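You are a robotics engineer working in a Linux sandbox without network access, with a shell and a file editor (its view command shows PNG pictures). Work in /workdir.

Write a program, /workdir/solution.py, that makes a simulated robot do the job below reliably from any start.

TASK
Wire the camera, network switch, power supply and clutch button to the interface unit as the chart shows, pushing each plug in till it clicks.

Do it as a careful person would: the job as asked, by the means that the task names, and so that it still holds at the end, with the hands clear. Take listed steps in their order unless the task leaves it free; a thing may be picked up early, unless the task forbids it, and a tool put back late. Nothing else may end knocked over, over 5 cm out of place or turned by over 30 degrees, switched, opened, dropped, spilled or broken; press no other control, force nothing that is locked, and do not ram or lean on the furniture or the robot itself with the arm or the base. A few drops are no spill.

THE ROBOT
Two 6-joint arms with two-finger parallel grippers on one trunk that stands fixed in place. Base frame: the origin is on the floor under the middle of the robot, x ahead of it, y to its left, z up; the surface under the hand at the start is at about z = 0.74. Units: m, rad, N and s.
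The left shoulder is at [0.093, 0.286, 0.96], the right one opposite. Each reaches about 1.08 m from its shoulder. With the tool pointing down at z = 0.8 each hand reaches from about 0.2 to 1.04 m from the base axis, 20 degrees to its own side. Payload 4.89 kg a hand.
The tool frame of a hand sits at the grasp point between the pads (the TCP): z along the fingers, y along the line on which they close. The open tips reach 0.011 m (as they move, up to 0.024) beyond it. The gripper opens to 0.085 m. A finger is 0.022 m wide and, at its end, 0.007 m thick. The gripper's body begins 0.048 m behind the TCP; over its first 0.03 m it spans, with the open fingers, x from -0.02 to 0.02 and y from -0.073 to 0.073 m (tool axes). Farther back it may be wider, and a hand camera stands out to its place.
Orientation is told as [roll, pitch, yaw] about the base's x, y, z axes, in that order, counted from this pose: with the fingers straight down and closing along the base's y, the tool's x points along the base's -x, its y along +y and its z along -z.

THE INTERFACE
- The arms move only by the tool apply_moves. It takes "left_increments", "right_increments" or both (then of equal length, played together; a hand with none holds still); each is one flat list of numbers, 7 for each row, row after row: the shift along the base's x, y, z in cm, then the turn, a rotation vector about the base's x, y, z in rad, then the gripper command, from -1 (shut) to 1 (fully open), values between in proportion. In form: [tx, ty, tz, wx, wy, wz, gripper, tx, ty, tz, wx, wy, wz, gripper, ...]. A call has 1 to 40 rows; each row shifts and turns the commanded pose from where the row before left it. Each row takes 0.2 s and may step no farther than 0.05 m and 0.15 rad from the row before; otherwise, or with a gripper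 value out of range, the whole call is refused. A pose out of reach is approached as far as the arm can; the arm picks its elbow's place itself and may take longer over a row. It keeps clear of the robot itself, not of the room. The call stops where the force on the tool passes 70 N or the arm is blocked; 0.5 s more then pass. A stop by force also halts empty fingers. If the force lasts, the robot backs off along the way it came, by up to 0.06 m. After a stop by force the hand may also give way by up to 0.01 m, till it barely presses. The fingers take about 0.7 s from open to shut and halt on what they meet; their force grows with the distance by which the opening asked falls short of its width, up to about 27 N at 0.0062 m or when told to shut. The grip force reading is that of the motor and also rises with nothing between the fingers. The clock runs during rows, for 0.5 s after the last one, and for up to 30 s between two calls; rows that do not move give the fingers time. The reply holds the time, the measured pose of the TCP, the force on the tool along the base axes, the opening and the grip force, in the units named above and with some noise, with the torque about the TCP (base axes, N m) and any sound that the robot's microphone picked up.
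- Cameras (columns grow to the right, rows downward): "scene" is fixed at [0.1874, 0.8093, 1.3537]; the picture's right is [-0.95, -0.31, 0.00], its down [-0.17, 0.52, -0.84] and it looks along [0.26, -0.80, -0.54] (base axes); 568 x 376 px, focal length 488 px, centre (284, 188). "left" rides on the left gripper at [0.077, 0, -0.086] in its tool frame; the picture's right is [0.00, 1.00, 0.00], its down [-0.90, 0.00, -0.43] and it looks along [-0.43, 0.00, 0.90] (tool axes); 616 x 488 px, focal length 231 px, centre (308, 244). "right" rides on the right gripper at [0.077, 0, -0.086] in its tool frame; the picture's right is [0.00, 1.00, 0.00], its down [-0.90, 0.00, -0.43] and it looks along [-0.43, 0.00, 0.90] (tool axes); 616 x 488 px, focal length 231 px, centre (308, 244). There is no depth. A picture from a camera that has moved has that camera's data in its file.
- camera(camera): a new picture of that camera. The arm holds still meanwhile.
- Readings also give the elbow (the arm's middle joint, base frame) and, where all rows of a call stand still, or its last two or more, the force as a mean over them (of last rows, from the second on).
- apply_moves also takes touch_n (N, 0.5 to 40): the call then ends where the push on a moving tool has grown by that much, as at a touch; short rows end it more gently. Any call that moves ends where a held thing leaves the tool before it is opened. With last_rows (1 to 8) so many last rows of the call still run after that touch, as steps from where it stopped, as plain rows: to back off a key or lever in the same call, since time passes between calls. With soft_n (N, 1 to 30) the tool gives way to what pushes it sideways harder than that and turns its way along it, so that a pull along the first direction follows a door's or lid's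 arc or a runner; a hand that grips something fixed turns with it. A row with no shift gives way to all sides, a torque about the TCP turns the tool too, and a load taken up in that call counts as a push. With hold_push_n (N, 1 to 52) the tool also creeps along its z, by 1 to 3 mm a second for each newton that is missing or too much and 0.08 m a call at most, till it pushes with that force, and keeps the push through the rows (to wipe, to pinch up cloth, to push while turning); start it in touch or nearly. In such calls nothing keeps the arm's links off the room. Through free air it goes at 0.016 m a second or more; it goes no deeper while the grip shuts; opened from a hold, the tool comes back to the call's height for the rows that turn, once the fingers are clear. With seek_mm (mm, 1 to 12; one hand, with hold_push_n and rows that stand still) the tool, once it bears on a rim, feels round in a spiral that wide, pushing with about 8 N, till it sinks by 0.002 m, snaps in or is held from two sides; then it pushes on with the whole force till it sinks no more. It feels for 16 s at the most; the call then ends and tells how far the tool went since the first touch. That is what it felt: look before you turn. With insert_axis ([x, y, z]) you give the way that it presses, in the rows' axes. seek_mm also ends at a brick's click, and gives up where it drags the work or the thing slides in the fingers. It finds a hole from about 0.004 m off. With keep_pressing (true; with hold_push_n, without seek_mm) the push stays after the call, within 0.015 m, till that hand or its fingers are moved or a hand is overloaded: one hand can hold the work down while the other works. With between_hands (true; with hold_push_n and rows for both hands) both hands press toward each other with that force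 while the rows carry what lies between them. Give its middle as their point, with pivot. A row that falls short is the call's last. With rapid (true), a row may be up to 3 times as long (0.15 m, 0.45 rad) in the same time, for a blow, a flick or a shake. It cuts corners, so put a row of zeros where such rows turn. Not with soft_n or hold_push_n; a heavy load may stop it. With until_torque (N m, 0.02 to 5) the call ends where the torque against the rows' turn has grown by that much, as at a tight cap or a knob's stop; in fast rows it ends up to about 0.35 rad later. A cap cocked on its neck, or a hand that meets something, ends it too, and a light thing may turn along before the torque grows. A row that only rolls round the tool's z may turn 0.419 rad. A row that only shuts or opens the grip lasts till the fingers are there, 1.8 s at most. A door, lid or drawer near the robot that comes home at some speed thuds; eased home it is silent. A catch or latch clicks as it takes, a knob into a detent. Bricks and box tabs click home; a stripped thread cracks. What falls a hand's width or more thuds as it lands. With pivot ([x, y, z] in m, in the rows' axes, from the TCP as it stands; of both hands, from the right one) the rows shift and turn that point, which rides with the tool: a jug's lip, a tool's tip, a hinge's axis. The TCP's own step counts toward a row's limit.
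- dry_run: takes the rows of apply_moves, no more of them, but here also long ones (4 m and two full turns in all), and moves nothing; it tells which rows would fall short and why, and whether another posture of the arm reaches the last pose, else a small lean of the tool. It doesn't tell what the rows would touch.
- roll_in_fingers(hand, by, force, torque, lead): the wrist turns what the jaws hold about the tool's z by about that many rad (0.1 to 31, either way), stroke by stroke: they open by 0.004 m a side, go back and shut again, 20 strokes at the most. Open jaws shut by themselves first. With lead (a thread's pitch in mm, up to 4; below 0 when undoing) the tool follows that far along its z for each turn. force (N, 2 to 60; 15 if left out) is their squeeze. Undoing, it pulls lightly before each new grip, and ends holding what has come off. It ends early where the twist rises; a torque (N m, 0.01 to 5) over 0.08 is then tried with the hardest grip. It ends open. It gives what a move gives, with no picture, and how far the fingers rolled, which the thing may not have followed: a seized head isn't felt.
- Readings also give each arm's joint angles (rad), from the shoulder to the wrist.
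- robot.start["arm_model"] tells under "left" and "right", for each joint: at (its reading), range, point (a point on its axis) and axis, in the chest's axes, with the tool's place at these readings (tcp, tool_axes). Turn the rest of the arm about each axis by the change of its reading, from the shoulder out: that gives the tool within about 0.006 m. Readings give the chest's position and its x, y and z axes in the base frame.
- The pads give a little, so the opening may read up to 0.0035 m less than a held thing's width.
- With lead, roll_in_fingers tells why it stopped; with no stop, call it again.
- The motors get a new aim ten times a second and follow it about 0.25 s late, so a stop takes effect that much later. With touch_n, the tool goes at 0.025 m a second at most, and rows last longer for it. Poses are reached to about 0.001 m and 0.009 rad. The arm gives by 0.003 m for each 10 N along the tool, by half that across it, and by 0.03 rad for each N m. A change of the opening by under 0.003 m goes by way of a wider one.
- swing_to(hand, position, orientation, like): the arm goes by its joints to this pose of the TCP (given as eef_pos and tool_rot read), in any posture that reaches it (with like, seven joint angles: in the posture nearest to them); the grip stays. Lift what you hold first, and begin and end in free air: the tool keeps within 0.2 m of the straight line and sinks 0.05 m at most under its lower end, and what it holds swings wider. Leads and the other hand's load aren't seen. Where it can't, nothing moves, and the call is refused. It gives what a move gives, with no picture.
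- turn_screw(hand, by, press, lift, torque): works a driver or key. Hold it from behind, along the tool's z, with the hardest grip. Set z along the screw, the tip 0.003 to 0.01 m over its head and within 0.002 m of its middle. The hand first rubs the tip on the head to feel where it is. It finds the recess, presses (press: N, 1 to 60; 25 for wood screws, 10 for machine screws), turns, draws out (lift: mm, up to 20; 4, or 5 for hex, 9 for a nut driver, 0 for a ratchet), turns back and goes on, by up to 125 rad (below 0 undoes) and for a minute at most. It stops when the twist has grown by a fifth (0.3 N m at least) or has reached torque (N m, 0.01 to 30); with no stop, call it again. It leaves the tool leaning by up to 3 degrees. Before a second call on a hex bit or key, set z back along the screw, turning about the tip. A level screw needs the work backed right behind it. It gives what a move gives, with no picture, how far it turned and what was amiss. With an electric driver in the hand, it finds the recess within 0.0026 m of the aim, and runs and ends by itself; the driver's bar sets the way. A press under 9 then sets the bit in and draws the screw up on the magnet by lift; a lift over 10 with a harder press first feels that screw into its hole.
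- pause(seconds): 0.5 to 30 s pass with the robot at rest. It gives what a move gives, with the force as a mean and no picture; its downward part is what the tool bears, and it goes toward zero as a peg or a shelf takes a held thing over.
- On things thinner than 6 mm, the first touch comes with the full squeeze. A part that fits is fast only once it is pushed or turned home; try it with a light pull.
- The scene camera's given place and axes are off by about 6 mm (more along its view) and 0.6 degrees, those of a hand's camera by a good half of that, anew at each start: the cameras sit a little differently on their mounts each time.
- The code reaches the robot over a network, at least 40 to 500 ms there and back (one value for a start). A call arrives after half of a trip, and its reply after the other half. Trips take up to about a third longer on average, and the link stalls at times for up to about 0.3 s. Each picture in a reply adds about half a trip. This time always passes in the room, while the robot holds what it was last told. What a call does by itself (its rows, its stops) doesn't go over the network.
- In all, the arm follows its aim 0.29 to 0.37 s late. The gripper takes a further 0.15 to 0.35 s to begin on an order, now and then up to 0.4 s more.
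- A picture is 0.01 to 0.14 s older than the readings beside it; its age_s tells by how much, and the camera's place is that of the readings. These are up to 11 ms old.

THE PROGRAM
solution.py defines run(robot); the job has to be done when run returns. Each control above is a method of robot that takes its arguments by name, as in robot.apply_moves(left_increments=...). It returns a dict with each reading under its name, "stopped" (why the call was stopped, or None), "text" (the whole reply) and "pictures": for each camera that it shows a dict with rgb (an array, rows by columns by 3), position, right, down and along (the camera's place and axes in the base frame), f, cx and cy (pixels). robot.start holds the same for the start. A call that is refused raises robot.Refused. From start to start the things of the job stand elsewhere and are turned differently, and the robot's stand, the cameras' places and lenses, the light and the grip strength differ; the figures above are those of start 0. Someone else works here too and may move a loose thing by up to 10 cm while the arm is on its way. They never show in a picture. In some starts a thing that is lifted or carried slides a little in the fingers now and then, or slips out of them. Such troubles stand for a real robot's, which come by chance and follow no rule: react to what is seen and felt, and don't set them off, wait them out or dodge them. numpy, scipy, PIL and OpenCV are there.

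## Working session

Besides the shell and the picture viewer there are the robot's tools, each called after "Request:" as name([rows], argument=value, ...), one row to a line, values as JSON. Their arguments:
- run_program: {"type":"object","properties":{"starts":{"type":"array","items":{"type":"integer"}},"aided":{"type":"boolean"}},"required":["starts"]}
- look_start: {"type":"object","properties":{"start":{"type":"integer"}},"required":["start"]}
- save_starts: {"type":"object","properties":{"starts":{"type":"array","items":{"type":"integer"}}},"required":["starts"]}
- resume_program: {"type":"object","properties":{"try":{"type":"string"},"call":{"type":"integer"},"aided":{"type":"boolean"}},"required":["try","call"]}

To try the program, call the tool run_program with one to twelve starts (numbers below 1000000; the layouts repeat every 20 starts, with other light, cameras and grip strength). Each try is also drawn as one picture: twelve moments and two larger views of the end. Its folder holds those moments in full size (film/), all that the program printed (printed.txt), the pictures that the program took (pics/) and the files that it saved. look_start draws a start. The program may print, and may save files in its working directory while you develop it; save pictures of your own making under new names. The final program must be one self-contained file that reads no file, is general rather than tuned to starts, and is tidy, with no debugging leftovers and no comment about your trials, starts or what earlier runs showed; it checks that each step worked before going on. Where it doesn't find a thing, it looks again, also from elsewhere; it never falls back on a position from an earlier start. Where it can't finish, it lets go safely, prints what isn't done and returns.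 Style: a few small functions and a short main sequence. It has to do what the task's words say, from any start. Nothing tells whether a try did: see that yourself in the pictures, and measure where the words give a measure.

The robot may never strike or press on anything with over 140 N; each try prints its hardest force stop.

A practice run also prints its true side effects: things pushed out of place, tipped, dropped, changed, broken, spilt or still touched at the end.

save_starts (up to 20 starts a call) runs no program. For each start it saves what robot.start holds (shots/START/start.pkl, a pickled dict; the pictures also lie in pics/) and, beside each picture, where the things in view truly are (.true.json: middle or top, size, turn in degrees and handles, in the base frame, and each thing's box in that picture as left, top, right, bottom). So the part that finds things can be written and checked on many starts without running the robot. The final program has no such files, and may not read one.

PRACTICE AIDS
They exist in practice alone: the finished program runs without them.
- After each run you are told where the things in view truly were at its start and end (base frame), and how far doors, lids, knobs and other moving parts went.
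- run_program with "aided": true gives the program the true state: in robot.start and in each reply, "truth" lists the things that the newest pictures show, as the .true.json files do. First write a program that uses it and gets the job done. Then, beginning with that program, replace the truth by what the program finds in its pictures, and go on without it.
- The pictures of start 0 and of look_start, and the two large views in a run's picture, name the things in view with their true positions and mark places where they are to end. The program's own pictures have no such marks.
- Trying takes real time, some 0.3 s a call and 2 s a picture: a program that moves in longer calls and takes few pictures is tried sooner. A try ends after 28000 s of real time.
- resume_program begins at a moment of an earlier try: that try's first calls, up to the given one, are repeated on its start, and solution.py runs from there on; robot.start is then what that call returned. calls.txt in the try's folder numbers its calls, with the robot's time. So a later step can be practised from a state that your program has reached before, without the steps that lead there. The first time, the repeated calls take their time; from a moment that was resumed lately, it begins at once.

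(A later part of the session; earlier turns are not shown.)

```bash
cd /workdir; cat src/a_head.py src/d_hand.py src/z_debug.py
```

```text
"""Wire the camera, network switch, power supply and clutch button to the interface unit.

Each device is joined to the unit's socket of its own colour by the lead of that colour. The sockets are found, and
the hand cameras calibrated, from several views. Then each plug is found on the table, drawn clear of other leads if
need be, gripped, and pushed in till it clicks. A last look makes sure that all eight still sit.
"""
from functools import cached_property
from itertools import chain, islice, product

import cv2
import numpy as np
from scipy import ndimage
from scipy.optimize import least_squares
from scipy.spatial import cKDTree
from scipy.spatial.transform import Rotation

X, Y, Z = np.eye(3)
TOOL_DOWN = np.diag([-1.0, 1.0, -1.0])
TABLE_Z = 0.74
SOCKET_Z = TABLE_Z + 0.04
APRON = 0.285                     # depth of the table in front of the devices
FRAME_HALF = (0.014, 0.0115)      # a socket's coloured frame, to the middle of its line
UNIT_PITCH = 0.052                # between the sockets of the interface unit
UNIT_ORDER = ("red", "green", "blue", "yellow")     # its sockets, toward +y
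DEVICE = {"yellow": "network switch", "blue": "camera", "red": "power supply", "green": "clutch button"}
BODY, RELIEF, THICK = 0.030, 0.010, 0.014           # a plug: lengths of body and strain relief, height
TAIL = 0.045                      # the cable bends from this far behind the front of a plug's body
WIDTH = {"blue": 0.018, "yellow": 0.018, "red": 0.014, "green": 0.014}     # 0.014 wide is round
PIN = {"blue": 0.009, "yellow": 0.013, "red": 0.010, "green": 0.014}       # length of the metal end
LENGTH = {"blue": 0.64, "yellow": 0.515, "red": 0.515, "green": 0.64}      # of the whole lead
WOOD = np.array([190.0, 145.0, 85.0])               # pictures are balanced to give the table this colour
FINGER_TIP, FINGER_HALF, FINGER_THICK = 0.0235, 0.0115, 0.007     # reach beyond the TCP, half width, thickness
PAD_BACK = 0.018                  # the pads' middle goes this far behind the front of a plug's body
TRAVEL_Z = TABLE_Z + 0.16         # the fingers pass over leads and plugs at this height of the TCP
OTHER = {"left": "right", "right": "left"}
ATTEMPTS, ROUNDS = 10, 4          # goes at one lead in a round, and rounds over all leads

# How far a plug may be from where it is expected: along and about its axes (ahead, left, up).
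LYING = np.array([0.005, 0.005, 0.0002, 0.02, 0.01, 0.3])
HELD = np.array([0.002, 0.0005, 0.002, 0.01, 0.15, 0.02])
SEATED = np.array([0.004, 0.001, 0.0003, 0.01, 0.01, 0.03])


def unit(v):
    return v / np.linalg.norm(v)


def wrap(angle):
    return (angle + np.pi) % (2 * np.pi) - np.pi


def heading(yaw):
    return np.stack([np.cos(yaw), np.sin(yaw), np.zeros_like(yaw)], -1)


def turn(rotvec):
    return Rotation.from_rotvec(rotvec).as_matrix()


def tool_axes(yaw=0.0, lean=0.0, roll=0.0):
    """The fingers point down, lean ahead by `lean`, and the hand faces the heading `yaw`."""
    return turn(yaw * Z) @ turn(roll * X) @ turn(-lean * Y) @ TOOL_DOWN


class View:
    """A picture with its camera; `mount` corrects the camera's place and turn, in its own axes."""

    def __init__(self, picture, mount):
        self.picture = picture
        self.rgb = np.asarray(picture["rgb"], np.float32)
        self.f, self.centre = picture["f"], np.array([picture["cx"], picture["cy"]]) - 0.5
        self.remount(mount)

    def remount(self, mount):
        axes = np.stack([self.picture[k] for k in ("right", "down", "along")], 1)
        self.place = np.asarray(self.picture["position"]) + axes @ mount[:3]
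        self.axes = axes @ turn(mount[3:])
        return self

    def project(self, points):
        q = (points - self.place) @ self.axes
        return self.centre + self.f * q[..., :2] / np.maximum(q[..., 2:], 1e-4)

    def sample(self, image, points):
        """The image's values at a two-dimensional array of points in space."""
        uv = self.project(points).astype(np.float32)
        return cv2.remap(image, uv[..., 0], uv[..., 1], cv2.INTER_LINEAR)

    @cached_property
    def balanced(self):
        r, g, b = self.rgb.reshape(-1, 3).T
        wood = self.rgb.reshape(-1, 3)[(r > 60) & (r > 1.1 * g) & (g > 1.2 * b) & (g > 0.65 * r) & (b > 0.3 * r)]
        return self.rgb * (WOOD / np.median(wood, 0) if len(wood) > 500 else np.ones(3)).astype(np.float32)

    @cached_property
    def masks(self):
        """For each lead, and for bare metal: how surely each pixel shows it, from 0 to 1."""
        r, g, b = np.moveaxis(cv2.GaussianBlur(self.balanced, (0, 0), 0.6), -1, 0)
        scores = {
            "blue": ((b - np.maximum(r, g)) / (b + 20) - 0.04) / 0.16,
            "green": np.minimum(((g - r) / (g + 20) + 0.12) / 0.16, ((g - b) / (g + 20) - 0.12) / 0.12),
            "red": ((r - np.maximum(g, b)) / (r + 20) - 0.38) / 0.14,
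            "yellow": np.minimum(np.maximum((g - b) / (g + 20) - 0.51, (g - b) / (g + 50) - 0.38) / 0.14,
                                 (g / (r + 1) - 0.57) / 0.1),
            "metal": np.minimum((np.minimum(g, b) / (np.maximum(r, b) + 1) - 0.6) / 0.15, (g - 50) / 30)}
        return {name: np.clip(score, 0, 1) for name, score in scores.items()}

    def others(self, colour):
        """The mask of all leads but this one."""
        return np.max([self.masks[c] for c in DEVICE if c != colour], 0)

    def tint(self, colour):
        """How far each pixel's colour lies from the table's toward this lead's."""
        weights = {"blue": (0, -0.59, 1), "green": (-0.76, 1, 0), "red": (0.76, -1, 0), "yellow": (0, 0.59, -1)}
        return self.balanced @ np.float32(weights[colour])

    def strands(self, colour):
        """The lead's mask, made up where its cable is too thin to show its full colour."""
        ridge = cv2.morphologyEx(np.maximum(self.tint(colour), 0), cv2.MORPH_TOPHAT, np.ones((7, 7)))
        return np.maximum(self.masks[colour], np.clip(ridge / 20 - 1.2, 0, 1))

    def not_table(self):
        """The mask of all that a finger must not land on."""
        return np.max([self.masks["metal"], self.balanced.max(-1) < 35, *map(self.strands, DEVICE)], 0)

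    def coverage(self, colour):
        """The share of each pixel that the lead covers, judged against what lies on both sides of its edge."""
        level = self.tint(colour)
        mask = self.masks[colour] > 0.5
        inner, outer = ndimage.binary_erosion(mask), ~ndimage.binary_dilation(mask, iterations=2)
        (high, near), (low, _) = ((cv2.blur(level * part, (9, 9)) / (share + 1e-6), share > 0.01)
                                  for part in (inner, outer) for share in [cv2.blur(np.float32(part), (9, 9))])
        edge = np.clip((level - low) / np.maximum(high - low, 10), 0, 1)
        return np.where(inner | outer | ~near, mask, edge)


def grid(origin, row_axis, rows, column_axis, columns):
    """A two-dimensional array of points on a plane in space."""
    return origin + rows[:, None, None] * row_axis + columns[None, :, None] * column_axis



# ---------------------------------------------------------------- hands

class Hand:
    """One arm. Its poses are asked for as a place and the angles (yaw, lean, roll) of `tool_axes`."""

    def __init__(self, robot, side):
        self.robot, self.side = robot, side
        self.mount, self.angles, self.clicked, self.parked = np.zeros(6), np.zeros(3), False, False
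        self.read(robot.start)
        self.width = self.opening
        self.take_pose_as_aim()

    def read(self, reply):
        self.place = np.array(reply[self.side + "_eef_pos"])
        self.axes = Rotation.from_euler("xyz", reply[self.side + "_tool_rot"]).as_matrix() @ TOOL_DOWN
        self.pose = self.place, self.axes
        self.opening = reply[self.side + "_opening"]
        self.clicked |= "snap" in str(reply.get("heard"))

    def take_pose_as_aim(self):
        yaw, roll, pitch = Rotation.from_matrix(self.axes @ TOOL_DOWN).as_euler("ZXY")
        self.aim, self.angles = self.pose, np.array([self.angles[0] + wrap(yaw - self.angles[0]), -pitch, roll])

    def rows(self, path, step, step_turn):
        """The rows that take the commanded pose through the path's places and angles."""
        (place, axes), angles, rows = self.aim, self.angles, []
        for goal, goal_angles in path:
            start, swing = place, np.subtract(goal_angles, angles)
            count = int(max(np.linalg.norm(goal - start) / step, abs(swing).sum() / step_turn)) + 1
            for share in np.arange(1, count + 1) / count:
                next_place, next_axes = start + share * (goal - start), tool_axes(*(angles + share * swing))
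                rows.append([*(next_place - place) * 100, *Rotation.from_matrix(next_axes @ axes.T).as_rotvec()])
                place, axes = next_place, next_axes
            angles = angles + swing
        return rows

    def arguments(self, rows):
        grip = min(self.width / 0.0425 - 1, 1)
        return {self.side + "_increments": [float(value) for row in rows for value in (*row, grip)]}

    def reaches(self, *path):
        """Whether the arm can go through these poses; nothing moves."""
        try:
            return "fall short" not in self.robot.dry_run(**self.arguments(self.rows(path, 0.3, 0.7)))["text"]
        except self.robot.Refused:
            return False

    def play(self, rows, options):
        """Send the rows; tells whether the commanded pose is now where they end."""
        try:
            reply = self.robot.apply_moves(**self.arguments(rows), **options)
        except self.robot.Refused:
            return False
        self.read(reply)
        return not (reply["stopped"] or "out of reach" in reply["text"] or "hold_push_n" in options)

    def follow(self, path, step=0.04, rest=0, **options):
        """Go through the poses and rest for some rows; tells whether the hand got to the end unstopped."""
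        rows, self.parked = self.rows(path, step, min(0.11, 5 * step)) + [[0] * 6] * rest, False
        for first in range(0, len(rows), 40):
            if not self.play(rows[first:first + 40], options):
                self.take_pose_as_aim()
                return False
        self.angles = np.array(path[-1][1], float)
        self.aim = path[-1][0], tool_axes(*self.angles)
        return True

    def move(self, place=None, angles=None, width=None, **options):
        self.width = self.width if width is None else width
        return self.follow([(self.aim[0] if place is None else place, self.angles if angles is None else angles)],
                           **options)

    def settle(self, place, angles, tolerance):
        """Go to the pose, then take out what the joints' friction leaves of the error."""
        for tries_left in range(6, -1, -1):
            if not self.move(place, angles, step=0.015):
                return False
            error = place - self.place
            twist = Rotation.from_matrix(tool_axes(*angles) @ self.axes.T).as_rotvec()
            twist *= np.linalg.norm(twist) > 0.012
            if not tries_left or (np.linalg.norm(error) < tolerance and not twist.any()):
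                return np.linalg.norm(error) < 0.004
            self.aim = place - 0.75 * error, turn(-twist) @ self.aim[1]

    def look(self):
        return View(self.robot.camera(camera=self.side)["pictures"][self.side], self.mount)

    def look_from(self, place, angles, width=None):
        self.move(place, angles, width, rest=2)
        return self.look()

    def let_go(self, width):
        """Open a little and draw the fingers back along themselves."""
        self.move(width=width, rest=1)
        self.move(self.place - 0.05 * self.axes[:, 2], step=0.015)
        self.rise()

    def rise(self):
        if self.place[2] < TRAVEL_Z - 0.01:
            self.move(np.array([self.place[0] - 0.01, self.place[1], TRAVEL_Z]))

    def park(self):
        """Wait high up at this hand's side, clear of the work and of the other arm."""
        if not self.parked:
            self.rise()
            self.move(np.array([0.42, 0.6 if self.side == "left" else -0.6, 1.05]), (0, 0, 0))
            self.parked = True


class Grip:
    """A way to take hold at `pad`, a point on a plug's axis; the fingertips go `depth` below that point."""

    def __init__(self, pad, angles, width, depth=0.0065):
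        self.pad, self.angles, self.width = pad, np.array(angles, float), width
        axes = tool_axes(*angles)
        lowest = abs(axes[2]) @ [FINGER_HALF, width / 2 + FINGER_THICK, FINGER_TIP]
        self.place = pad + axes[:, 2] * (lowest - depth) / axes[2, 2]
        self.pose = self.place, self.angles
        self.above = np.array([*self.place[:2], TRAVEL_Z]), self.angles

    def hand_points(self):
        """Points on the fingers, their linkage, the gripper's body and its camera."""
        back, half = np.arange(0, 0.2, 0.006), self.width / 2
        half_x = np.interp(back, [0.037, 0.055, 0.085, 0.09], [FINGER_HALF, 0.02, 0.02, 0.045])
        half_y = np.interp(back, [0.035, 0.047, 0.088], [half + FINGER_THICK, half + 0.032, 0.066])
        points = [np.stack([a * half_x, b * half_y, FINGER_TIP - back], 1)
                  for a in (-1, 0, 1) for b in np.linspace(-1, 1, 7)]
        points.append([(x, y, -0.072) for x in (0.06, 0.1) for y in (-0.025, 0, 0.025)])
        return self.place + np.concatenate(points) @ tool_axes(*self.angles).T

    def take(self, hand):
        """Lower the open fingers, slowly at the end, and shut them; fails if they land on something."""
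        up = -tool_axes(self.angles[0], 0, self.angles[2])[:, 2]
        if not hand.settle(self.place + 0.022 * up, self.angles, 0.0012):
            return False
        hand.follow([(self.place + height * up, self.angles) for height in np.arange(4, -1, -1) / 1000],
                    step=0.004, touch_n=4)
        if hand.place[2] - self.place[2] > 0.0045:
            return False
        hand.move(width=0, rest=1)
        return True


# ==== DEBUG
import time, pickle
np.set_printoptions(precision=4, suppress=True, linewidth=200)
_LOG = open('log.txt', 'w'); _T = {'t0': time.time(), 'n': 0, 'time': 0}
def log(*a):
    print(*a, file=_LOG, flush=True)
def check(tag, plug):
    ts = [t for t in (_T.get('truth') or []) if t['name'] == plug.colour + ' plug']
    mid = plug.front + plug.ahead * (PIN[plug.colour] - 0.04) / 2
    txt = f"  ?{tag} {plug.colour} at {np.round(mid,4)} yaw {np.degrees(plug.yaw):.0f} pitch {np.degrees(np.arcsin(plug.ahead[2])):.1f} m {plug.match:.2f}"
    if ts:
        t = min(ts, key=lambda t: np.linalg.norm(t['centre'] - mid))
        txt += f" ERR {np.round((mid - t['centre']) @ turn(plug.yaw*Z) * 1000, 1)} yaw {(np.degrees(plug.yaw) - 90 - t['yaw'] + 180) % 360 - 180:.0f} true tilt {t.get('tilt')} z {t.get('foot_top_z')}"
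    log(txt)
def state(bench):
    log('STATE', _T['n'], repr(dict(sockets={k: v.round(5).tolist() for k, v in bench.sockets.items()}, mounts={k: h.mount.round(5).tolist() for k, h in bench.hands.items()}, seated=bench.seated, parked={k: h.parked for k, h in bench.hands.items()})))
def snap():
    _T['robot'].camera(camera='scene')
def restore(robot, st):
    hands = {side: Hand(robot, side) for side in ("left", "right")}
    for k, h in hands.items():
        h.mount = np.array(st['mounts'][k]); h.parked = st['parked'][k]
    bench = Bench(hands, {k: np.array(v) for k, v in st['sockets'].items()}); bench.seated = set(st['seated'])
    return bench
class _Spy:
    def __init__(s, robot):
        s.robot = robot; s.Refused = robot.Refused
        s.start = robot.start if 'left_eef_pos' in robot.start else robot.pause(seconds=0.5)
    def __getattr__(s, name):
        def call(**kw):
            r = getattr(s.robot, name)(**kw); _T['n'] += 1
            if name == 'camera':
                t = r.get('truth'); _T['truth'] = t['things'] if isinstance(t, dict) else t
                _T['pic'] = _T.get('pic', 0) + 1
                log(f"#{_T['n']} PIC{_T['pic']} {kw['camera']}")
            elif name == 'apply_moves':
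                sd = 'left' if 'left_increments' in kw else 'right'
                opts = {k: v for k, v in kw.items() if 'increments' not in k}
                notes = [l[:110] for l in r['text'].split('\n') if l.startswith(('heard', 'stopped', 'the ', sd + ' hand'))]
                log(f"#{_T['n']} t{r['time_s']:.0f}/{time.time()-_T['t0']:.0f} {sd[0]} n{len(kw[sd+'_increments'])//7}", r[sd+'_eef_pos'], r[sd+'_tool_rot'], 'F', r.get(sd+'_mean force', r[sd+'_contact_force']), 'op', r[sd+'_opening'], opts or '', *notes)
            elif name == 'dry_run' and 'short' in r['text']:
                log(f"#{_T['n']} dry", r['text'][:100].replace('would fall short', ''))
            return r
        return call
_run = run
def run(robot):
    _T['robot'] = _Spy(robot)
    _run(_T['robot'])
def _rays(self, pixels):
    q = (pixels - self.centre) / self.f
    return q @ self.axes[:, :2].T + self.axes[:, 2]
View.rays = _rays
```

```bash
cd /workdir; cat src/c_plugs.py; awk 'NR>=255 && NR<=390' runs/033_start122/calls.txt | awk '{printf "%s:%s:%s ", $1,$2,substr($4,1,3)}'; echo; cat build.sh final.sh; df -h . | tail -1
```

```text
# ---------------------------------------------------------------- plugs

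class Plug:
    """A plug's pose: the middle of its body's front face, and its axes (ahead, left, up) as columns."""

    def __init__(self, colour, front, axes=np.eye(3), view=None):
        self.colour, self.front, self.axes = colour, front, axes
        self.view, self.match = view, 0.0      # the view that it was fitted to, and how well, from 0 to 1
        self.ahead = axes[:, 0]
        self.middle = front - self.ahead * BODY / 2
        self.tip = front + self.ahead * PIN[colour]
        self.yaw = np.arctan2(self.ahead[1], self.ahead[0])

    def shifted(self, change):
        """The plug moved along its own axes by change[:3] and turned about its middle by change[3:6]."""
        axes = self.axes @ turn(change[3:6])
        return Plug(self.colour, self.middle + self.axes @ change[:3] + axes[:, 0] * BODY / 2, axes)

    def carried(self, old, new):
        """The plug after a hand that holds it went from the pose `old` to `new`."""
        rotation = new[1] @ old[1].T
        return Plug(self.colour, new[0] + rotation @ (self.front - old[0]), rotation @ self.axes)

    def parts(self):
        """Corner points of the body, the strain relief, the metal end and the space of the cable."""
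        ring = np.exp(2j * np.pi * np.arange(16) / 16)
        round_plug = WIDTH[self.colour] == THICK
        box = np.array([a * y + 1j * b * z for a in (-1, 1) for b in (-1, 1) for y, z in ((9, 6), (8, 7))]) / 1000
        body = ring * THICK / 2 if round_plug else box
        pin = ring * 0.003 if round_plug else box * 0.65
        shapes = (((0, body), (-BODY, body)),
                  ((-BODY, ring * 0.004), (-BODY - RELIEF, ring * 0.0027)),
                  ((0, pin), (PIN[self.colour], pin)),
                  ((-BODY - RELIEF, ring * 0.004), (-BODY - 0.03, ring * 0.012)))
        return [self.front + np.concatenate([np.stack([x + 0 * c.real, c.real, c.imag], 1) for x, c in shape])
                @ self.axes.T for shape in shapes]


def depth_inside(corners, pixels):
    """How many pixels deep each pixel lies in the convex hull of the corners; below 0 outside it."""
    hull = corners[cv2.convexHull(np.float32(corners), returnPoints=False).ravel()]
    edges = np.roll(hull, -1, 0) - hull
    normals = edges[:, ::-1] * [-1, 1] / (np.linalg.norm(edges, axis=1, keepdims=True) + 1e-9)
    return (pixels @ normals.T - (hull * normals).sum(1)).min(1)


def outline_pixels(view, plug, cover, margin):
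    """The pixels on and round the plug that nothing else may hide, and how much of each has its colour."""
    body, relief, pin, cable = (view.project(part) for part in plug.parts())
    both = np.concatenate([body, relief])
    low = np.clip(both.min(0) - margin, 0, cover.shape[::-1]).astype(int)
    high = np.clip(both.max(0) + margin + 1, 0, cover.shape[::-1]).astype(int)
    pixels = np.mgrid[low[0]:high[0], low[1]:high[1]].reshape(2, -1).T
    depth = np.maximum(depth_inside(body, pixels), depth_inside(relief, pixels))
    hidden = ndimage.binary_dilation(view.others(plug.colour) > 0.5, iterations=2)[pixels[:, 1], pixels[:, 0]]
    hidden |= (depth_inside(cable, pixels) > 0) & (depth < 1)
    if (view.place - plug.front) @ plug.ahead > 0:
        hidden |= depth_inside(pin, pixels) > -1
    pixels = pixels[(depth > -margin) & ~hidden]
    return pixels.astype(float), cover[pixels[:, 1], pixels[:, 0]]


def fit_plug(view, plug, spread):
    """Move the plug till its outline fits the view; `spread` is how far each of its six ways may be off."""
    cover, change = view.coverage(plug.colour), np.zeros(6)

    def drawn(v):
        body, relief = (depth_inside(view.project(part), pixels) for part in plug.shifted(v).parts()[:2])
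        return 0.5 + 0.5 * np.tanh(np.maximum(body, relief) / softness)

    for margin, softness in ((8, 2.0), (4, 0.9)):
        pixels, seen = outline_pixels(view, plug.shifted(change), cover, margin)
        if seen.sum() < 30:
            return Plug(plug.colour, plug.front, plug.axes, view)
        change = least_squares(lambda v: np.concatenate([0.6 * (drawn(v) - seen), v / spread]),
                               change, x_scale=spread, max_nfev=15, ftol=1e-3).x
    fitted, model = plug.shifted(change), drawn(change)
    fitted.view, fitted.match = view, np.minimum(model, seen).sum() / np.maximum(model, seen).sum()
    return fitted


def plug_templates(colour):
    """Seen from above at 1 mm a pixel, pointing down the rows: weights for the lead's colour and for metal."""
    along, across = np.mgrid[-36:37, -36:37]
    across, half = abs(across), WIDTH[colour] * 500
    zones = (((abs(along) <= 14) & (across < half), 1.0),
             ((along < -16) & (along > -30) & (across < 3), 0.25),
             ((abs(along) <= 14) & (across > half + 3) & (across < half + 8), -0.5),
             ((along < -20) & (along > -28) & (across > 6) & (across < 11), -0.15),
             ((along > 19) & (along < 28) & (across < half), -0.35))
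    pin = (along > 16) & (along < 15 + PIN[colour] * 1000) & (across < half - 3)
    return np.float32(sum(zone * weight / zone.sum() for zone, weight in zones)), np.float32(0.25 * pin / pin.sum())


def find_plugs(view, colour, face_x, centre, radius):
    """The plugs of this colour that lie on the table in front of the devices, within `radius` of `centre`."""
    xs = np.arange(max(centre[0] - radius, face_x - 0.4), min(centre[0] + radius, face_x + 0.03), 0.001)
    ys = centre[1] + np.arange(-radius, radius, 0.001)
    table = grid((TABLE_Z + THICK / 2) * Z, X, xs, Y, ys)
    own, metal = view.sample(view.masks[colour], table), view.sample(view.masks["metal"], table)
    own += 0.4 * view.sample(view.others(colour), table) * ndimage.maximum_filter(own, 9)
    own[xs > face_x] = 0
    templates, scores = plug_templates(colour), []
    for degrees in range(0, 360, 10):
        kernels = (cv2.warpAffine(t, cv2.getRotationMatrix2D((36, 36), degrees, 1), t.shape) for t in templates)
        scores.append(sum(cv2.filter2D(image, -1, kernel, borderType=cv2.BORDER_CONSTANT)
                          for image, kernel in zip((own, metal), kernels)))
    best, angle, plugs = np.max(scores, 0), np.argmax(scores, 0), []
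    for _ in range(4):
        i, j = np.unravel_index(best.argmax(), best.shape)
        if best[i, j] < 0.75:
            break
        axes = turn(np.radians(10 * angle[i, j]) * Z)
        plugs.append(fit_plug(view, Plug(colour, table[i, j] + axes[:, 0] * BODY / 2, axes), LYING))
        offset = (table - table[i, j]) @ axes
        best[(abs(offset[..., 0] + 0.005) < 0.033) & (abs(offset[..., 1]) < 0.012)] = 0
    return [plug for plug in plugs if plug.match > 0.6]


def trace_cable(view, plug, length):
    """Points 6 mm apart along a plug's cable on the table, each with the heading that leads back to the plug."""
    image = np.maximum(view.strands(plug.colour), 0.5 * ndimage.maximum_filter(view.others(plug.colour), 3))
    ray = plug.front - plug.ahead * TAIL - view.place
    point, yaw = view.place + ray * (TABLE_Z + 0.003 - view.place[2]) / ray[2], plug.yaw
    bends, reach, cable = np.linspace(-1.2, 1.2, 49), np.arange(2, 16)[:, None] * 0.001, []
    for _ in range(int(length / 0.006)):
        cable.append((point, yaw))
        scores = view.sample(image, point - heading(yaw + bends)[:, None] * reach).mean(1) - 0.2 * abs(bends)
        if scores.max() < 0.3:
            break
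        yaw = yaw + bends[scores.argmax()]
        point = point - 0.006 * heading(yaw)
    return cable


class Clutter:
    """What lies on the table below a camera: points of other leads, and of all that isn't seen to be bare table."""

    def __init__(self, view, colour):
        steps = np.arange(-0.4, 0.4, 0.0015)
        table = grid(np.array([*view.place[:2], TABLE_Z + 0.005]), X, steps, Y, steps)
        self.foreign = table[view.sample(view.others(colour), table) > 0.5]
        self.things = table[view.sample(1 - view.not_table(), table) < 0.5]

    def hinders(self, grip, held_width, ahead):
        """Whether a finger would land on something, or another lead crosses up to `ahead` of the pads' middle."""
        outer, count = grip.width / 2 + FINGER_THICK + 0.0015, 0
        for points, front, inner in ((self.foreign, ahead, 0), (self.things, FINGER_HALF, held_width / 2 + 0.004)):
            along, across, _ = ((points - grip.pad) @ turn(grip.angles[0] * Z)).T
            beside = (abs(along) < FINGER_HALF + 0.002) & (abs(across) < outer)
            before = (along > 0) & (along < front) & (abs(across) < held_width / 2)
            count += ((beside | before) & (abs(across) >= inner)).sum()
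        return count > 3

    def room(self, point):
        """How far the nearest other lead is from this point."""
        return np.linalg.norm(self.foreign - point, axis=1).min(initial=1)
255:489.8:dry 256:489.9:dry 257:490.0:dry 258:490.0:dry 259:490.1:dry 260:490.1:dry 261:490.2:dry 262:493.2:app 263:493.3:dry 264:498.9:app 265:502.0:app 266:504.5:app 267:506.1:app 268:507.2:app 269:516.1:app 270:524.8:app 271:527.0:app 272:535.7:app 273:543.6:app 274:545.2:app 275:546.7:app 276:547.7:app 277:550.0:app 278:550.1:cam 279:554.7:app 280:554.7:cam 281:556.7:dry 282:560.5:app 283:562.8:app 284:563.7:app 285:564.5:app 286:567.1:app 287:568.6:app 288:569.7:app 289:578.4:app 290:586.9:app 291:588.6:app 292:590.1:app 293:591.3:app 294:595.4:app 295:595.5:cam 296:599.8:app 297:599.9:cam 298:604.4:app 299:608.1:app 300:608.1:cam 301:613.5:app 302:617.2:app 303:617.2:cam 304:621.0:app 305:621.0:cam 306:625.5:app 307:625.5:cam 308:630.2:app 309:633.8:app 310:633.9:cam 311:639.5:app 312:643.2:app 313:643.3:cam 314:647.8:app 315:647.9:cam 316:652.9:app 317:653.0:cam 318:658.3:app 319:662.0:app 320:662.0:cam 321:668.1:app 322:671.7:app 323:671.8:cam 324:677.5:app 325:677.5:cam 326:680.2:app 327:680.2:cam 328:684.2:app 329:687.8:app 330:687.9:cam 331:691.6:app 332:695.2:app 333:695.3:cam 334:700.4:app 335:700.4:cam 336:705.7:app 337:709.4:app 338:709.4:cam 339:715.5:app 340:719.1:app 341:719.2:cam 342:723.7:app 343:723.8:cam 344:728.8:app 345:728.8:cam 346:734.0:app 347:737.7:app 348:737.8:cam 349:743.8:app 350:747.5:app 351:747.5:cam 352:752.0:app 353:752.0:cam 354:757.1:app 355:757.2:cam 356:762.5:app 357:766.1:app 358:766.2:cam 359:772.2:app 360:775.9:app 361:776.0:cam 362:781.6:app 363:781.6:cam 364:784.3:app 365:784.4:cam 366:788.2:app 367:791.9:app 368:792.0:cam 369:795.5:app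 370:799.2:app 371:799.3:cam 372:804.3:app 373:804.4:cam 374:809.6:app 375:813.3:app 376:813.4:cam 377:819.4:app 378:823.1:app 379:823.1:cam 380:827.6:app 381:827.6:cam 382:832.7:app 383:832.8:cam 384:838.0:app 385:841.7:app 386:841.7:cam 387:847.9:app 388:851.5:app 389:851.6:cam 390:856.0:app 
#!/bin/bash
cd /workdir; cat src/[a-e]_*.py src/z_debug.py $1 > solution.py; python3 -c "import ast;ast.parse(open('solution.py').read())"
#!/bin/bash
# the final program: the sources without their debugging lines
cd /workdir; cat src/[a-e]_*.py | grep -vE "^\s*(log\(|check\(|state\(|snap\(\)|grip\.note )" > solution.py
python3 -c "import ast;ast.parse(open('solution.py').read())"; awk 'length > 120 {print FILENAME": "FNR": "length}' solution.py; wc -l solution.py
/dev/vda        252G  1.8G   80G   3% /
```

```bash
cd /workdir; python3 -c "
from PIL import Image
im=Image.open('runs/033_start122/film.png')
a=im.crop((8,400,312,600)).resize((1216,800),Image.LANCZOS); a.save('v/a.png')"; ./build.sh
```

```text
(no output)
```

View /workdir/v/a.png

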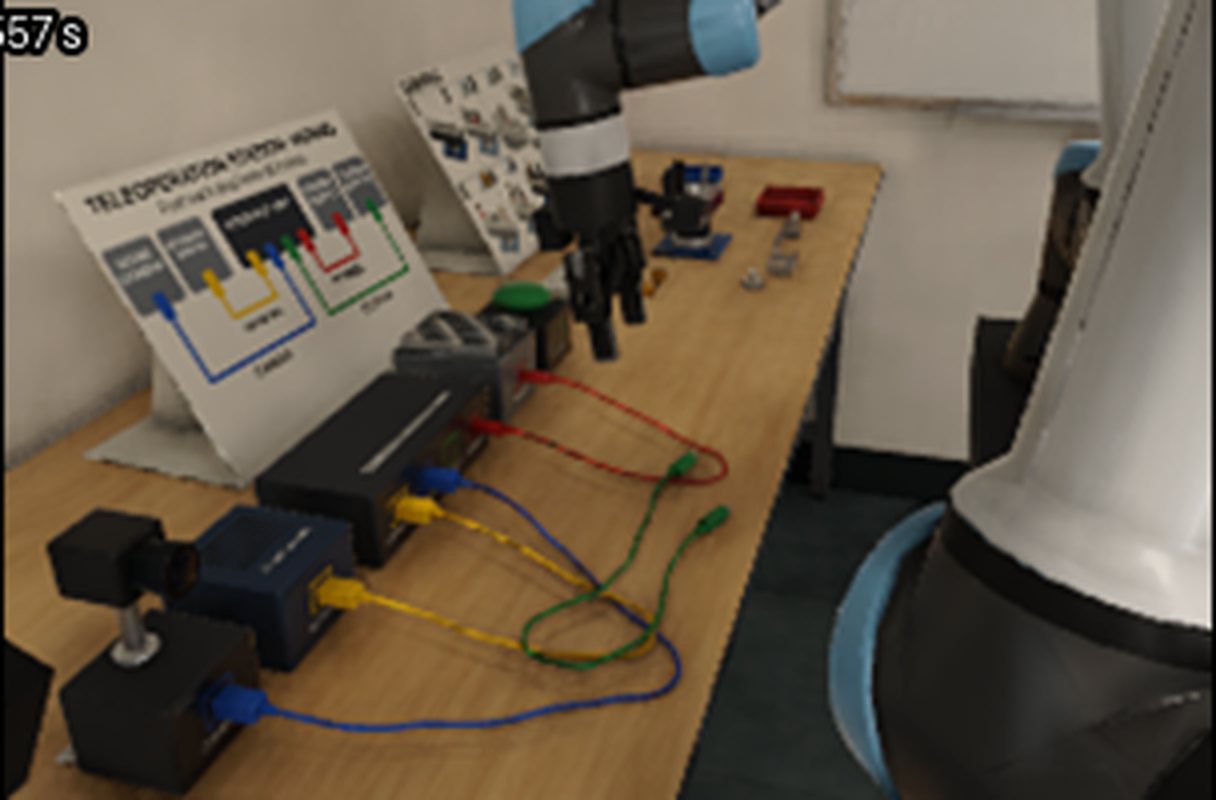

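Request:
run_program(starts=[122,2,22,42], aided=true)

```text
start 122: the program ran to its end; ended at 606 s after 340 calls; force stops 0; side effects: none; picture: runs/034_start122/film.png
truly, at the start (base frame, m): blue lead middle [0.484, -0.334, 0.743]; blue plug middle [0.427, -0.18, 0.747], turned 28.0 degrees; blue plug middle [0.384, -0.206, 0.747], turned 30.0 degrees; yellow lead middle [0.473, -0.318, 0.745]; yellow plug middle [0.572, -0.225, 0.747], turned -33.0 degrees; yellow plug middle [0.531, -0.195, 0.747], turned -37.0 degrees; red lead middle [0.425, 0.108, 0.743]; red plug middle [0.423, -0.025, 0.747], turned 169.0 degrees; red plug middle [0.374, -0.015, 0.747], turned 168.0 degrees; green lead middle [0.568, 0.072, 0.743]; green plug middle [0.55, -0.097, 0.747], turned 146.0 degrees; green plug middle [0.509, -0.068, 0.747], turned 146.0 degrees; gear cover middle [0.68, -0.69, 0.76], turned -90.0 degrees; thumb nut middle [0.58, -0.68, 0.747], turned -90.0 degrees; wiring chart middle [0.878, -0.285, 0.873], turned -95.0 degrees; thumb nut middle [0.58, -0.74, 0.747], turned -90.0 degrees
truly, at the end (base frame, m): blue lead middle [0.458, 0.068, 0.755]; blue plug middle [0.599, -0.074, 0.78], turned -90.0 degrees; blue plug middle [0.599, 0.224, 0.781], turned -88.0 degrees; yellow lead middle [0.472, 0.043, 0.758]; yellow plug middle [0.601, -0.022, 0.78], turned -90.0 degrees; yellow plug middle [0.601, 0.1, 0.78], turned -90.0 degrees; red lead middle [0.472, -0.235, 0.758]; red plug middle [0.598, -0.178, 0.781], turned -90.0 degrees; red plug middle [0.6, -0.3, 0.78], turned -90.0 degrees; green lead middle [0.46, -0.292, 0.757]; green plug middle [0.602, -0.126, 0.78], turned -90.0 degrees; green plug middle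 [0.602, -0.425, 0.78], turned -90.0 degrees; new pinion middle [0.45, -0.75, 0.751], turned -90.0 degrees; thumb nut middle [0.58, -0.68, 0.747], turned -90.0 degrees; thumb nut middle [0.58, -0.74, 0.747], turned -90.0 degrees; toothed slide middle [0.425, -0.851, 0.76], turned -90.0 degrees

start 2: the program ran to its end; ended at 747 s after 358 calls; force stops 0; side effects: none; picture: runs/034_start2/film.png
truly, at the start (base frame, m): blue lead middle [0.484, -0.334, 0.743]; blue plug middle [0.427, -0.18, 0.747], turned 28.0 degrees; blue plug middle [0.384, -0.206, 0.747], turned 30.0 degrees; yellow lead middle [0.473, -0.318, 0.745]; yellow plug middle [0.572, -0.225, 0.747], turned -33.0 degrees; yellow plug middle [0.531, -0.195, 0.747], turned -37.0 degrees; red lead middle [0.425, 0.108, 0.743]; red plug middle [0.423, -0.025, 0.747], turned 169.0 degrees; red plug middle [0.374, -0.015, 0.747], turned 168.0 degrees; green lead middle [0.568, 0.072, 0.743]; green plug middle [0.55, -0.097, 0.747], turned 146.0 degrees; green plug middle [0.509, -0.068, 0.747], turned 146.0 degrees; thumb nut middle [0.58, -0.68, 0.747], turned -90.0 degrees; wiring chart middle [0.878, -0.285, 0.873], turned -95.0 degrees; gear cover middle [0.68, -0.69, 0.76], turned -90.0 degrees
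truly, at the end (base frame, m): blue lead middle [0.458, 0.071, 0.754]; blue plug middle [0.599, -0.074, 0.78], turned -90.0 degrees; blue plug middle [0.599, 0.225, 0.78], turned -90.0 degrees; yellow lead middle [0.472, 0.039, 0.76]; yellow plug middle [0.601, -0.022, 0.78], turned -90.0 degrees; yellow plug middle [0.602, 0.1, 0.78], turned -90.0 degrees; red lead middle [0.472, -0.236, 0.758]; red plug middle [0.599, -0.178, 0.781], turned -90.0 degrees; red plug middle [0.6, -0.3, 0.78], turned -90.0 degrees; green lead middle [0.459, -0.29, 0.757]; green plug middle [0.602, -0.126, 0.78], turned -90.0 degrees; green plug middle [0.602, -0.425, 0.78], turned -90.0 degrees; new pinion middle [0.45, -0.75, 0.751], turned -90.0 degrees; thumb nut middle [0.58, -0.68, 0.747], turned -90.0 degrees; thumb nut middle [0.58, -0.74, 0.747], turned -90.0 degrees; toothed slide middle [0.425, -0.851, 0.76], turned -90.0 degrees

start 22: the program ran to its end; ended at 724 s after 332 calls; force stops 0; side effects: none; picture: runs/034_start22/film.png
truly, at the start (base frame, m): blue lead middle [0.484, -0.334, 0.743]; blue plug middle [0.427, -0.18, 0.747], turned 28.0 degrees; blue plug middle [0.384, -0.206, 0.747], turned 30.0 degrees; yellow lead middle [0.473, -0.318, 0.745]; yellow plug middle [0.572, -0.225, 0.747], turned -33.0 degrees; yellow plug middle [0.531, -0.195, 0.747], turned -37.0 degrees; red lead middle [0.425, 0.108, 0.743]; red plug middle [0.423, -0.025, 0.747], turned 169.0 degrees; red plug middle [0.374, -0.015, 0.747], turned 168.0 degrees; green lead middle [0.568, 0.072, 0.743]; green plug middle [0.55, -0.097, 0.747], turned 146.0 degrees; green plug middle [0.509, -0.068, 0.747], turned 146.0 degrees; wiring chart middle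 [0.878, -0.285, 0.873], turned -95.0 degrees; gear cover middle [0.68, -0.69, 0.76], turned -90.0 degrees; thumb nut middle [0.58, -0.68, 0.747], turned -90.0 degrees
truly, at the end (base frame, m): blue lead middle [0.458, 0.07, 0.754]; blue plug middle [0.599, -0.074, 0.78], turned -90.0 degrees; blue plug middle [0.599, 0.225, 0.78], turned -90.0 degrees; yellow lead middle [0.472, 0.044, 0.758]; yellow plug middle [0.601, -0.022, 0.78], turned -90.0 degrees; yellow plug middle [0.601, 0.1, 0.78], turned -90.0 degrees; red lead middle [0.472, -0.236, 0.759]; red plug middle [0.599, -0.177, 0.781], turned -92.0 degrees; red plug middle [0.599, -0.3, 0.781], turned -92.0 degrees; green lead middle [0.46, -0.292, 0.757]; green plug middle [0.602, -0.126, 0.78], turned -90.0 degrees; green plug middle [0.602, -0.425, 0.78], turned -90.0 degrees; new pinion middle [0.45, -0.75, 0.751], turned -90.0 degrees; thumb nut middle [0.58, -0.68, 0.747], turned -90.0 degrees; thumb nut middle [0.58, -0.74, 0.747], turned -90.0 degrees; toothed slide middle [0.425, -0.851, 0.76], turned -90.0 degrees
truly, parts that move: light switch rocker turns from -7 (shut) to 7 (open) degrees: 7 at the start, 7 to 7 on the way, 7 at the end

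start 42: the program ran to its end; ended at 630 s after 333 calls; force stops 0; side effects: none; picture: runs/034_start42/film.png
truly, at the start (base frame, m): blue lead middle [0.484, -0.334, 0.743]; blue plug middle [0.427, -0.18, 0.747], turned 28.0 degrees; blue plug middle [0.384, -0.206, 0.747], turned 30.0 degrees; yellow lead middle [0.473, -0.317, 0.745]; yellow plug middle [0.572, -0.225, 0.747], turned -33.0 degrees; yellow plug middle [0.531, -0.195, 0.747], turned -37.0 degrees; red lead middle [0.425, 0.108, 0.743]; red plug middle [0.423, -0.025, 0.747], turned 169.0 degrees; red plug middle [0.374, -0.015, 0.747], turned 169.0 degrees; green lead middle [0.568, 0.072, 0.743]; green plug middle [0.55, -0.096, 0.747], turned 146.0 degrees; green plug middle [0.509, -0.068, 0.747], turned 146.0 degrees; wiring chart middle [0.878, -0.285, 0.873], turned -95.0 degrees; thumb nut middle [0.58, -0.68, 0.747], turned -90.0 degrees; gear cover middle [0.68, -0.69, 0.76], turned -90.0 degrees; thumb nut middle [0.58, -0.74, 0.747], turned -90.0 degrees
truly, at the end (base frame, m): blue lead middle [0.458, 0.069, 0.754]; blue plug middle [0.599, -0.074, 0.78], turned -90.0 degrees; blue plug middle [0.599, 0.225, 0.78], turned -89.0 degrees; yellow lead middle [0.472, 0.043, 0.758]; yellow plug middle [0.601, -0.022, 0.78], turned -90.0 degrees; yellow plug middle [0.601, 0.1, 0.78], turned -90.0 degrees; red lead middle [0.472, -0.239, 0.758]; red plug middle [0.599, -0.178, 0.781], turned -90.0 degrees; red plug middle [0.6, -0.3, 0.78], turned -90.0 degrees; green lead middle [0.46, -0.293, 0.757]; green plug middle [0.602, -0.126, 0.78], turned -90.0 degrees; green plug middle [0.602, -0.425, 0.78], turned -90.0 degrees; new pinion middle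 [0.45, -0.75, 0.751], turned -90.0 degrees; thumb nut middle [0.58, -0.68, 0.747], turned -90.0 degrees; thumb nut middle [0.58, -0.74, 0.747], turned -90.0 degrees; toothed slide middle [0.425, -0.851, 0.76], turned -90.0 degrees
```

```bash
cd /workdir; python3 tools/brief.py 034; cat tools/ev.sh; for s in 122 2 22 42; do echo "== $s"; grep -nE "=====|^-- |edge|survey green|above green" runs/034_start$s/log.txt | awk '/green/{f=1} f' | cut -c1-200; done
```

```text
2 |Y: L Bu25 d Pu28 ok Bd32 d Pd35 ok |B: Pu39 ok Pd43 ok |R: L Pu51 ok Pd55 ok |G: L Pu63 x tok Pd67 ok
22 |Y: L Bu25 d Pu28 ok Pd32 ok |B: Pu36 ok Pd40 ok |R: L Pu48 x tok Pd52 ok |G: L Pu60 ok Pd64 ok
42 |Y: L Bu25 d Pu28 ok Pd32 ok |B: Pu36 ok Pd40 ok |R: L Pu48 ok Pd52 ok |G: L Pu60 ok Pd64 ok
122 |Y: L Bu25 d Pu28 ok Pd32 ok |B: Pu36 ok Pd40 ok |R: L Pu48 x tok Pd52 ok |G: L Pu60 ok Pd64 ok
#!/bin/bash
# events of a run
grep -E "=====|^-- |^depth|^inspect|PIC|left the tool|pop|out of reach|!!" runs/$1/log.txt | awk '/PIC/{p=$2; next} {print p, substr($0,1,115)}' | sed -e 's/array//g' -e 's/  */ /g' | sed -n "${2:-1},${3:-400}p"
== 122
373:  ?survey green at [ 0.5508 -0.0959  0.747 ] yaw -124 pitch -0.0 m 0.91 ERR [-1.3  0.  -0. ] yaw 0 true tilt 90 z [0.74, 0.754]
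374:  ?survey green at [ 0.5091 -0.0677  0.747 ] yaw -124 pitch -0.0 m 0.88 ERR [-0.3 -0.1  0. ] yaw 0 true tilt 90 z [0.74, 0.754]
377:===== found green 2 of 2
378:  edge 0.22209888014680096 True
384:-- traced 65 43.5 [0.5742 0.1399 0.743 ]
393:-- drag right [0.5474 0.1705 0.743 ] [1.1404 0.35   0.    ] 1 4 0.07500000000000001
405:-- moved True
413:  ?survey green at [ 0.4435 -0.2464  0.747 ] yaw -103 pitch -0.0 m 0.91 ERR [ 0.5 -0.4 -1. ] yaw 0 true tilt 86 z [0.738, 0.758]
414:  ?survey green at [ 0.3667 -0.1413  0.747 ] yaw -122 pitch -0.0 m 0.91 ERR [ 0.4 -0.   0. ] yaw -0 true tilt 90 z [0.74, 0.754]
417:===== found green 2 of 2
420:  ?above green at [ 0.4438 -0.2457  0.747 ] yaw -102 pitch -0.0 m 0.91 ERR [-0.2 -0.3 -1. ] yaw 1 true tilt 86 z [0.738, 0.758]
422:===== ('green', 'unit') ('right', array([-1.7844,  0.1   ,  0.    ]))
452:  ?survey green at [ 0.3667 -0.1415  0.747 ] yaw -123 pitch -0.0 m 0.91 ERR [-0.2 -0.5  0. ] yaw -1 true tilt 90 z [0.74, 0.754]
454:===== found green 1 of 1
457:  ?above green at [ 0.3666 -0.1416  0.747 ] yaw -122 pitch -0.0 m 0.91 ERR [-0.1 -0.5  0. ] yaw -0 true tilt 90 z [0.74, 0.754]
459:===== ('green', 'device') ('right', array([-2.1335,  0.1   ,  0.    ]))
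== 2
394:  ?survey green at [ 0.5506 -0.0963  0.747 ] yaw -123 pitch -0.0 m 0.91 ERR [-0.9  0.1  0. ] yaw 1 true tilt 90 z [0.74, 0.754]
395:  ?survey green at [ 0.5089 -0.0684  0.747 ] yaw -124 pitch -0.0 m 0.89 ERR [0.4 0.1 0. ] yaw 0 true tilt 90 z [0.74, 0.754]
398:===== found green 2 of 2
399:  edge 0.22171459691724354 True
405:-- traced 65 43.5 [0.5741 0.1391 0.743 ]
414:-- drag right [0.5522 0.18   0.743 ] [1.0476 0.35   0.    ] 1 4 0.063
426:-- moved True
434:  ?survey green at [ 0.3682 -0.1333  0.747 ] yaw -114 pitch -0.0 m 0.92 ERR [0.2 0.3 0. ] yaw 0 true tilt 90 z [0.74, 0.754]
435:  ?survey green at [ 0.4342 -0.2289  0.747 ] yaw -103 pitch -0.0 m 0.91 ERR [0.8 0.4 0. ] yaw 1 true tilt 88 z [0.739, 0.756]
438:===== found green 2 of 2
441:  ?above green at [ 0.4341 -0.2286  0.747 ] yaw -103 pitch -0.0 m 0.91 ERR [0.6 0.3 0. ] yaw 1 true tilt 88 z [0.739, 0.756]
443:===== ('green', 'unit') ('right', array([-1.805,  0.1  ,  0.   ]))
475:  ?survey green at [ 0.367  -0.1367  0.747 ] yaw -118 pitch -0.0 m 0.91 ERR [0.6 0.3 0. ] yaw -0 true tilt 90 z [0.74, 0.754]
477:===== found green 1 of 1
480:  ?above green at [ 0.3676 -0.1363  0.747 ] yaw -118 pitch -0.0 m 0.91 ERR [0.  0.7 0. ] yaw 0 true tilt 90 z [0.74, 0.754]
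482:===== ('green', 'device') ('right', array([-2.0559,  0.1   ,  0.    ]))
== 22
372:  ?survey green at [ 0.5517 -0.0952  0.747 ] yaw -124 pitch -0.0 m 0.91 ERR [-2.5  0.4 -0. ] yaw 0 true tilt 90 z [0.74, 0.754]
373:  ?survey green at [ 0.5093 -0.0675  0.747 ] yaw -124 pitch -0.0 m 0.89 ERR [-0.6 -0.   0. ] yaw 0 true tilt 90 z [0.74, 0.754]
376:===== found green 2 of 2
377:  edge 0.2222477254993776 True
383:-- traced 65 43.5 [0.5755 0.1402 0.743 ]
390:-- drag right [0.5485 0.1711 0.743 ] [1.194 0.35  0.   ] 1 4 0.07500000000000001
402:-- moved True
410:  ?survey green at [ 0.4377 -0.2451  0.747 ] yaw -103 pitch -0.0 m 0.93 ERR [-1.1  0.5 -1. ] yaw 0 true tilt 87 z [0.738, 0.757]
411:  ?survey green at [ 0.3663 -0.1378  0.747 ] yaw -118 pitch -0.0 m 0.92 ERR [-0.3  0.2  0. ] yaw 0 true tilt 90 z [0.74, 0.754]
414:===== found green 2 of 2
417:  ?above green at [ 0.4374 -0.2451  0.747 ] yaw -102 pitch -0.0 m 0.92 ERR [-1.   0.2 -1. ] yaw 1 true tilt 87 z [0.738, 0.757]
419:===== ('green', 'unit') ('right', array([-1.7869,  0.1   ,  0.    ]))
447:  ?survey green at [ 0.3646 -0.1414  0.747 ] yaw -122 pitch -0.0 m 0.93 ERR [-0.9  0.2  0. ] yaw 0 true tilt 90 z [0.74, 0.754]
449:===== found green 1 of 1
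452:  ?above green at [ 0.3648 -0.1416  0.747 ] yaw -122 pitch -0.0 m 0.92 ERR [-0.7  0.5  0. ] yaw 0 true tilt 90 z [0.74, 0.754]
454:===== ('green', 'device') ('right', array([-2.1285,  0.1   ,  0.    ]))
== 42
367:  ?survey green at [ 0.5512 -0.096   0.747 ] yaw -125 pitch -0.0 m 0.91 ERR [-0.7  1.  -0. ] yaw -1 true tilt 90 z [0.74, 0.754]
368:  ?survey green at [ 0.5095 -0.0675  0.747 ] yaw -124 pitch -0.0 m 0.89 ERR [-0.6  0.2 -0. ] yaw 0 true tilt 90 z [0.74, 0.754]
371:===== found green 2 of 2
372:  edge 0.22235869980883677 True
378:-- traced 65 43.5 [0.5728 0.1404 0.743 ]
387:-- drag right [0.5476 0.169  0.743 ] [1.2208 0.35   0.    ] 1 4 0.07500000000000001
399:-- moved True
407:  ?survey green at [ 0.4397 -0.2623  0.747 ] yaw -106 pitch 0.0 m 0.93 ERR [ 2.3  0.3 -1. ] yaw -1 true tilt 86 z [0.738, 0.757]
408:  ?survey green at [ 0.3551 -0.1455  0.747 ] yaw -121 pitch -0.0 m 0.92 ERR [0.4 0.3 0. ] yaw 1 true tilt 90 z [0.74, 0.754]
411:===== found green 2 of 2
414:  ?above green at [ 0.4403 -0.2608  0.747 ] yaw -104 pitch -0.0 m 0.92 ERR [ 0.7  0.5 -1. ] yaw 1 true tilt 86 z [0.738, 0.757]
416:===== ('green', 'unit') ('right', array([-1.8175,  0.1   ,  0.    ]))
444:  ?survey green at [ 0.3547 -0.1464  0.747 ] yaw -123 pitch -0.0 m 0.93 ERR [ 0.5 -0.   0. ] yaw -1 true tilt 90 z [0.74, 0.754]
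446:===== found green 1 of 1
449:  ?above green at [ 0.3549 -0.1464  0.747 ] yaw -122 pitch -0.0 m 0.92 ERR [0.4 0.1 0. ] yaw -0 true tilt 90 z [0.74, 0.754]
451:===== ('green', 'device') ('right', array([-2.1366,  0.1   ,  0.    ]))
```

```bash
cd /workdir; cat tools/pmm.py; for s in 122 2 22 42; do tools/ev.sh 034_start$s | grep -A3 -E "traced 65"; done; ls runs/034_start122/pics | head -5; ls runs/034_start122/
```

```text
"""python3 tools/pmm.py RUN cols scale start:pic ... -> v/a.png"""
import sys
sys.path.insert(0, '/workdir')
from tools.pm import pics
from PIL import Image, ImageDraw
run, cols, scale = sys.argv[1], int(sys.argv[2]), float(sys.argv[3]); ims = []
for a in sys.argv[4:]:
    s, n = a.split(':'); im = Image.open(pics(f'{run}_start{s}')[int(n.rstrip('ct')) - 1]).convert('RGB')
    im = im.crop((154, 170, 462, 414) if n.endswith('c') else (100, 40, 516, 370) if n.endswith('t') else (0, 0, *im.size))
    im = im.resize((int(616 * scale), int(488 * scale)), Image.LANCZOS); ImageDraw.Draw(im).text((4, 4), a, fill=(255, 255, 255)); ims.append(im)
w, h = ims[0].size
out = Image.new('RGB', (w * min(cols, len(ims)), h * ((len(ims) + cols - 1) // cols)))
for k, im in enumerate(ims): out.paste(im, (w * (k % cols), h * (k // cols)))
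out.save('/workdir/v/a.png')
PIC57 -- traced 65 43.5 [0.5742 0.1399 0.743 ]
PIC57 -- drag right [0.5474 0.1705 0.743 ] [1.1404 0.35 0. ] 1 4 0.07500000000000001
PIC57 -- moved True
PIC59 ===== found green 2 of 2
PIC60 -- traced 65 43.5 [0.5741 0.1391 0.743 ]
PIC60 -- drag right [0.5522 0.18 0.743 ] [1.0476 0.35 0. ] 1 4 0.063
PIC60 -- moved True
PIC62 ===== found green 2 of 2
PIC57 -- traced 65 43.5 [0.5755 0.1402 0.743 ]
PIC57 -- drag right [0.5485 0.1711 0.743 ] [1.194 0.35 0. ] 1 4 0.07500000000000001
PIC57 -- moved True
PIC59 ===== found green 2 of 2
PIC57 -- traced 65 43.5 [0.5728 0.1404 0.743 ]
PIC57 -- drag right [0.5476 0.169 0.743 ] [1.2208 0.35 0. ] 1 4 0.07500000000000001
PIC57 -- moved True
PIC59 ===== found green 2 of 2
000_left.json
000_left.png
000_right.json
000_right.png
000_scene.json
calls.txt
film
film.png
log.txt
pics
printed.txt
solution.py
```

```bash
cd /workdir; python3 tools/pmm.py 034 3 0.85 122:57 122:58 122:59 42:58 42:59 2:62 22:58 22:59 22:60
```

```text
(no output)
```

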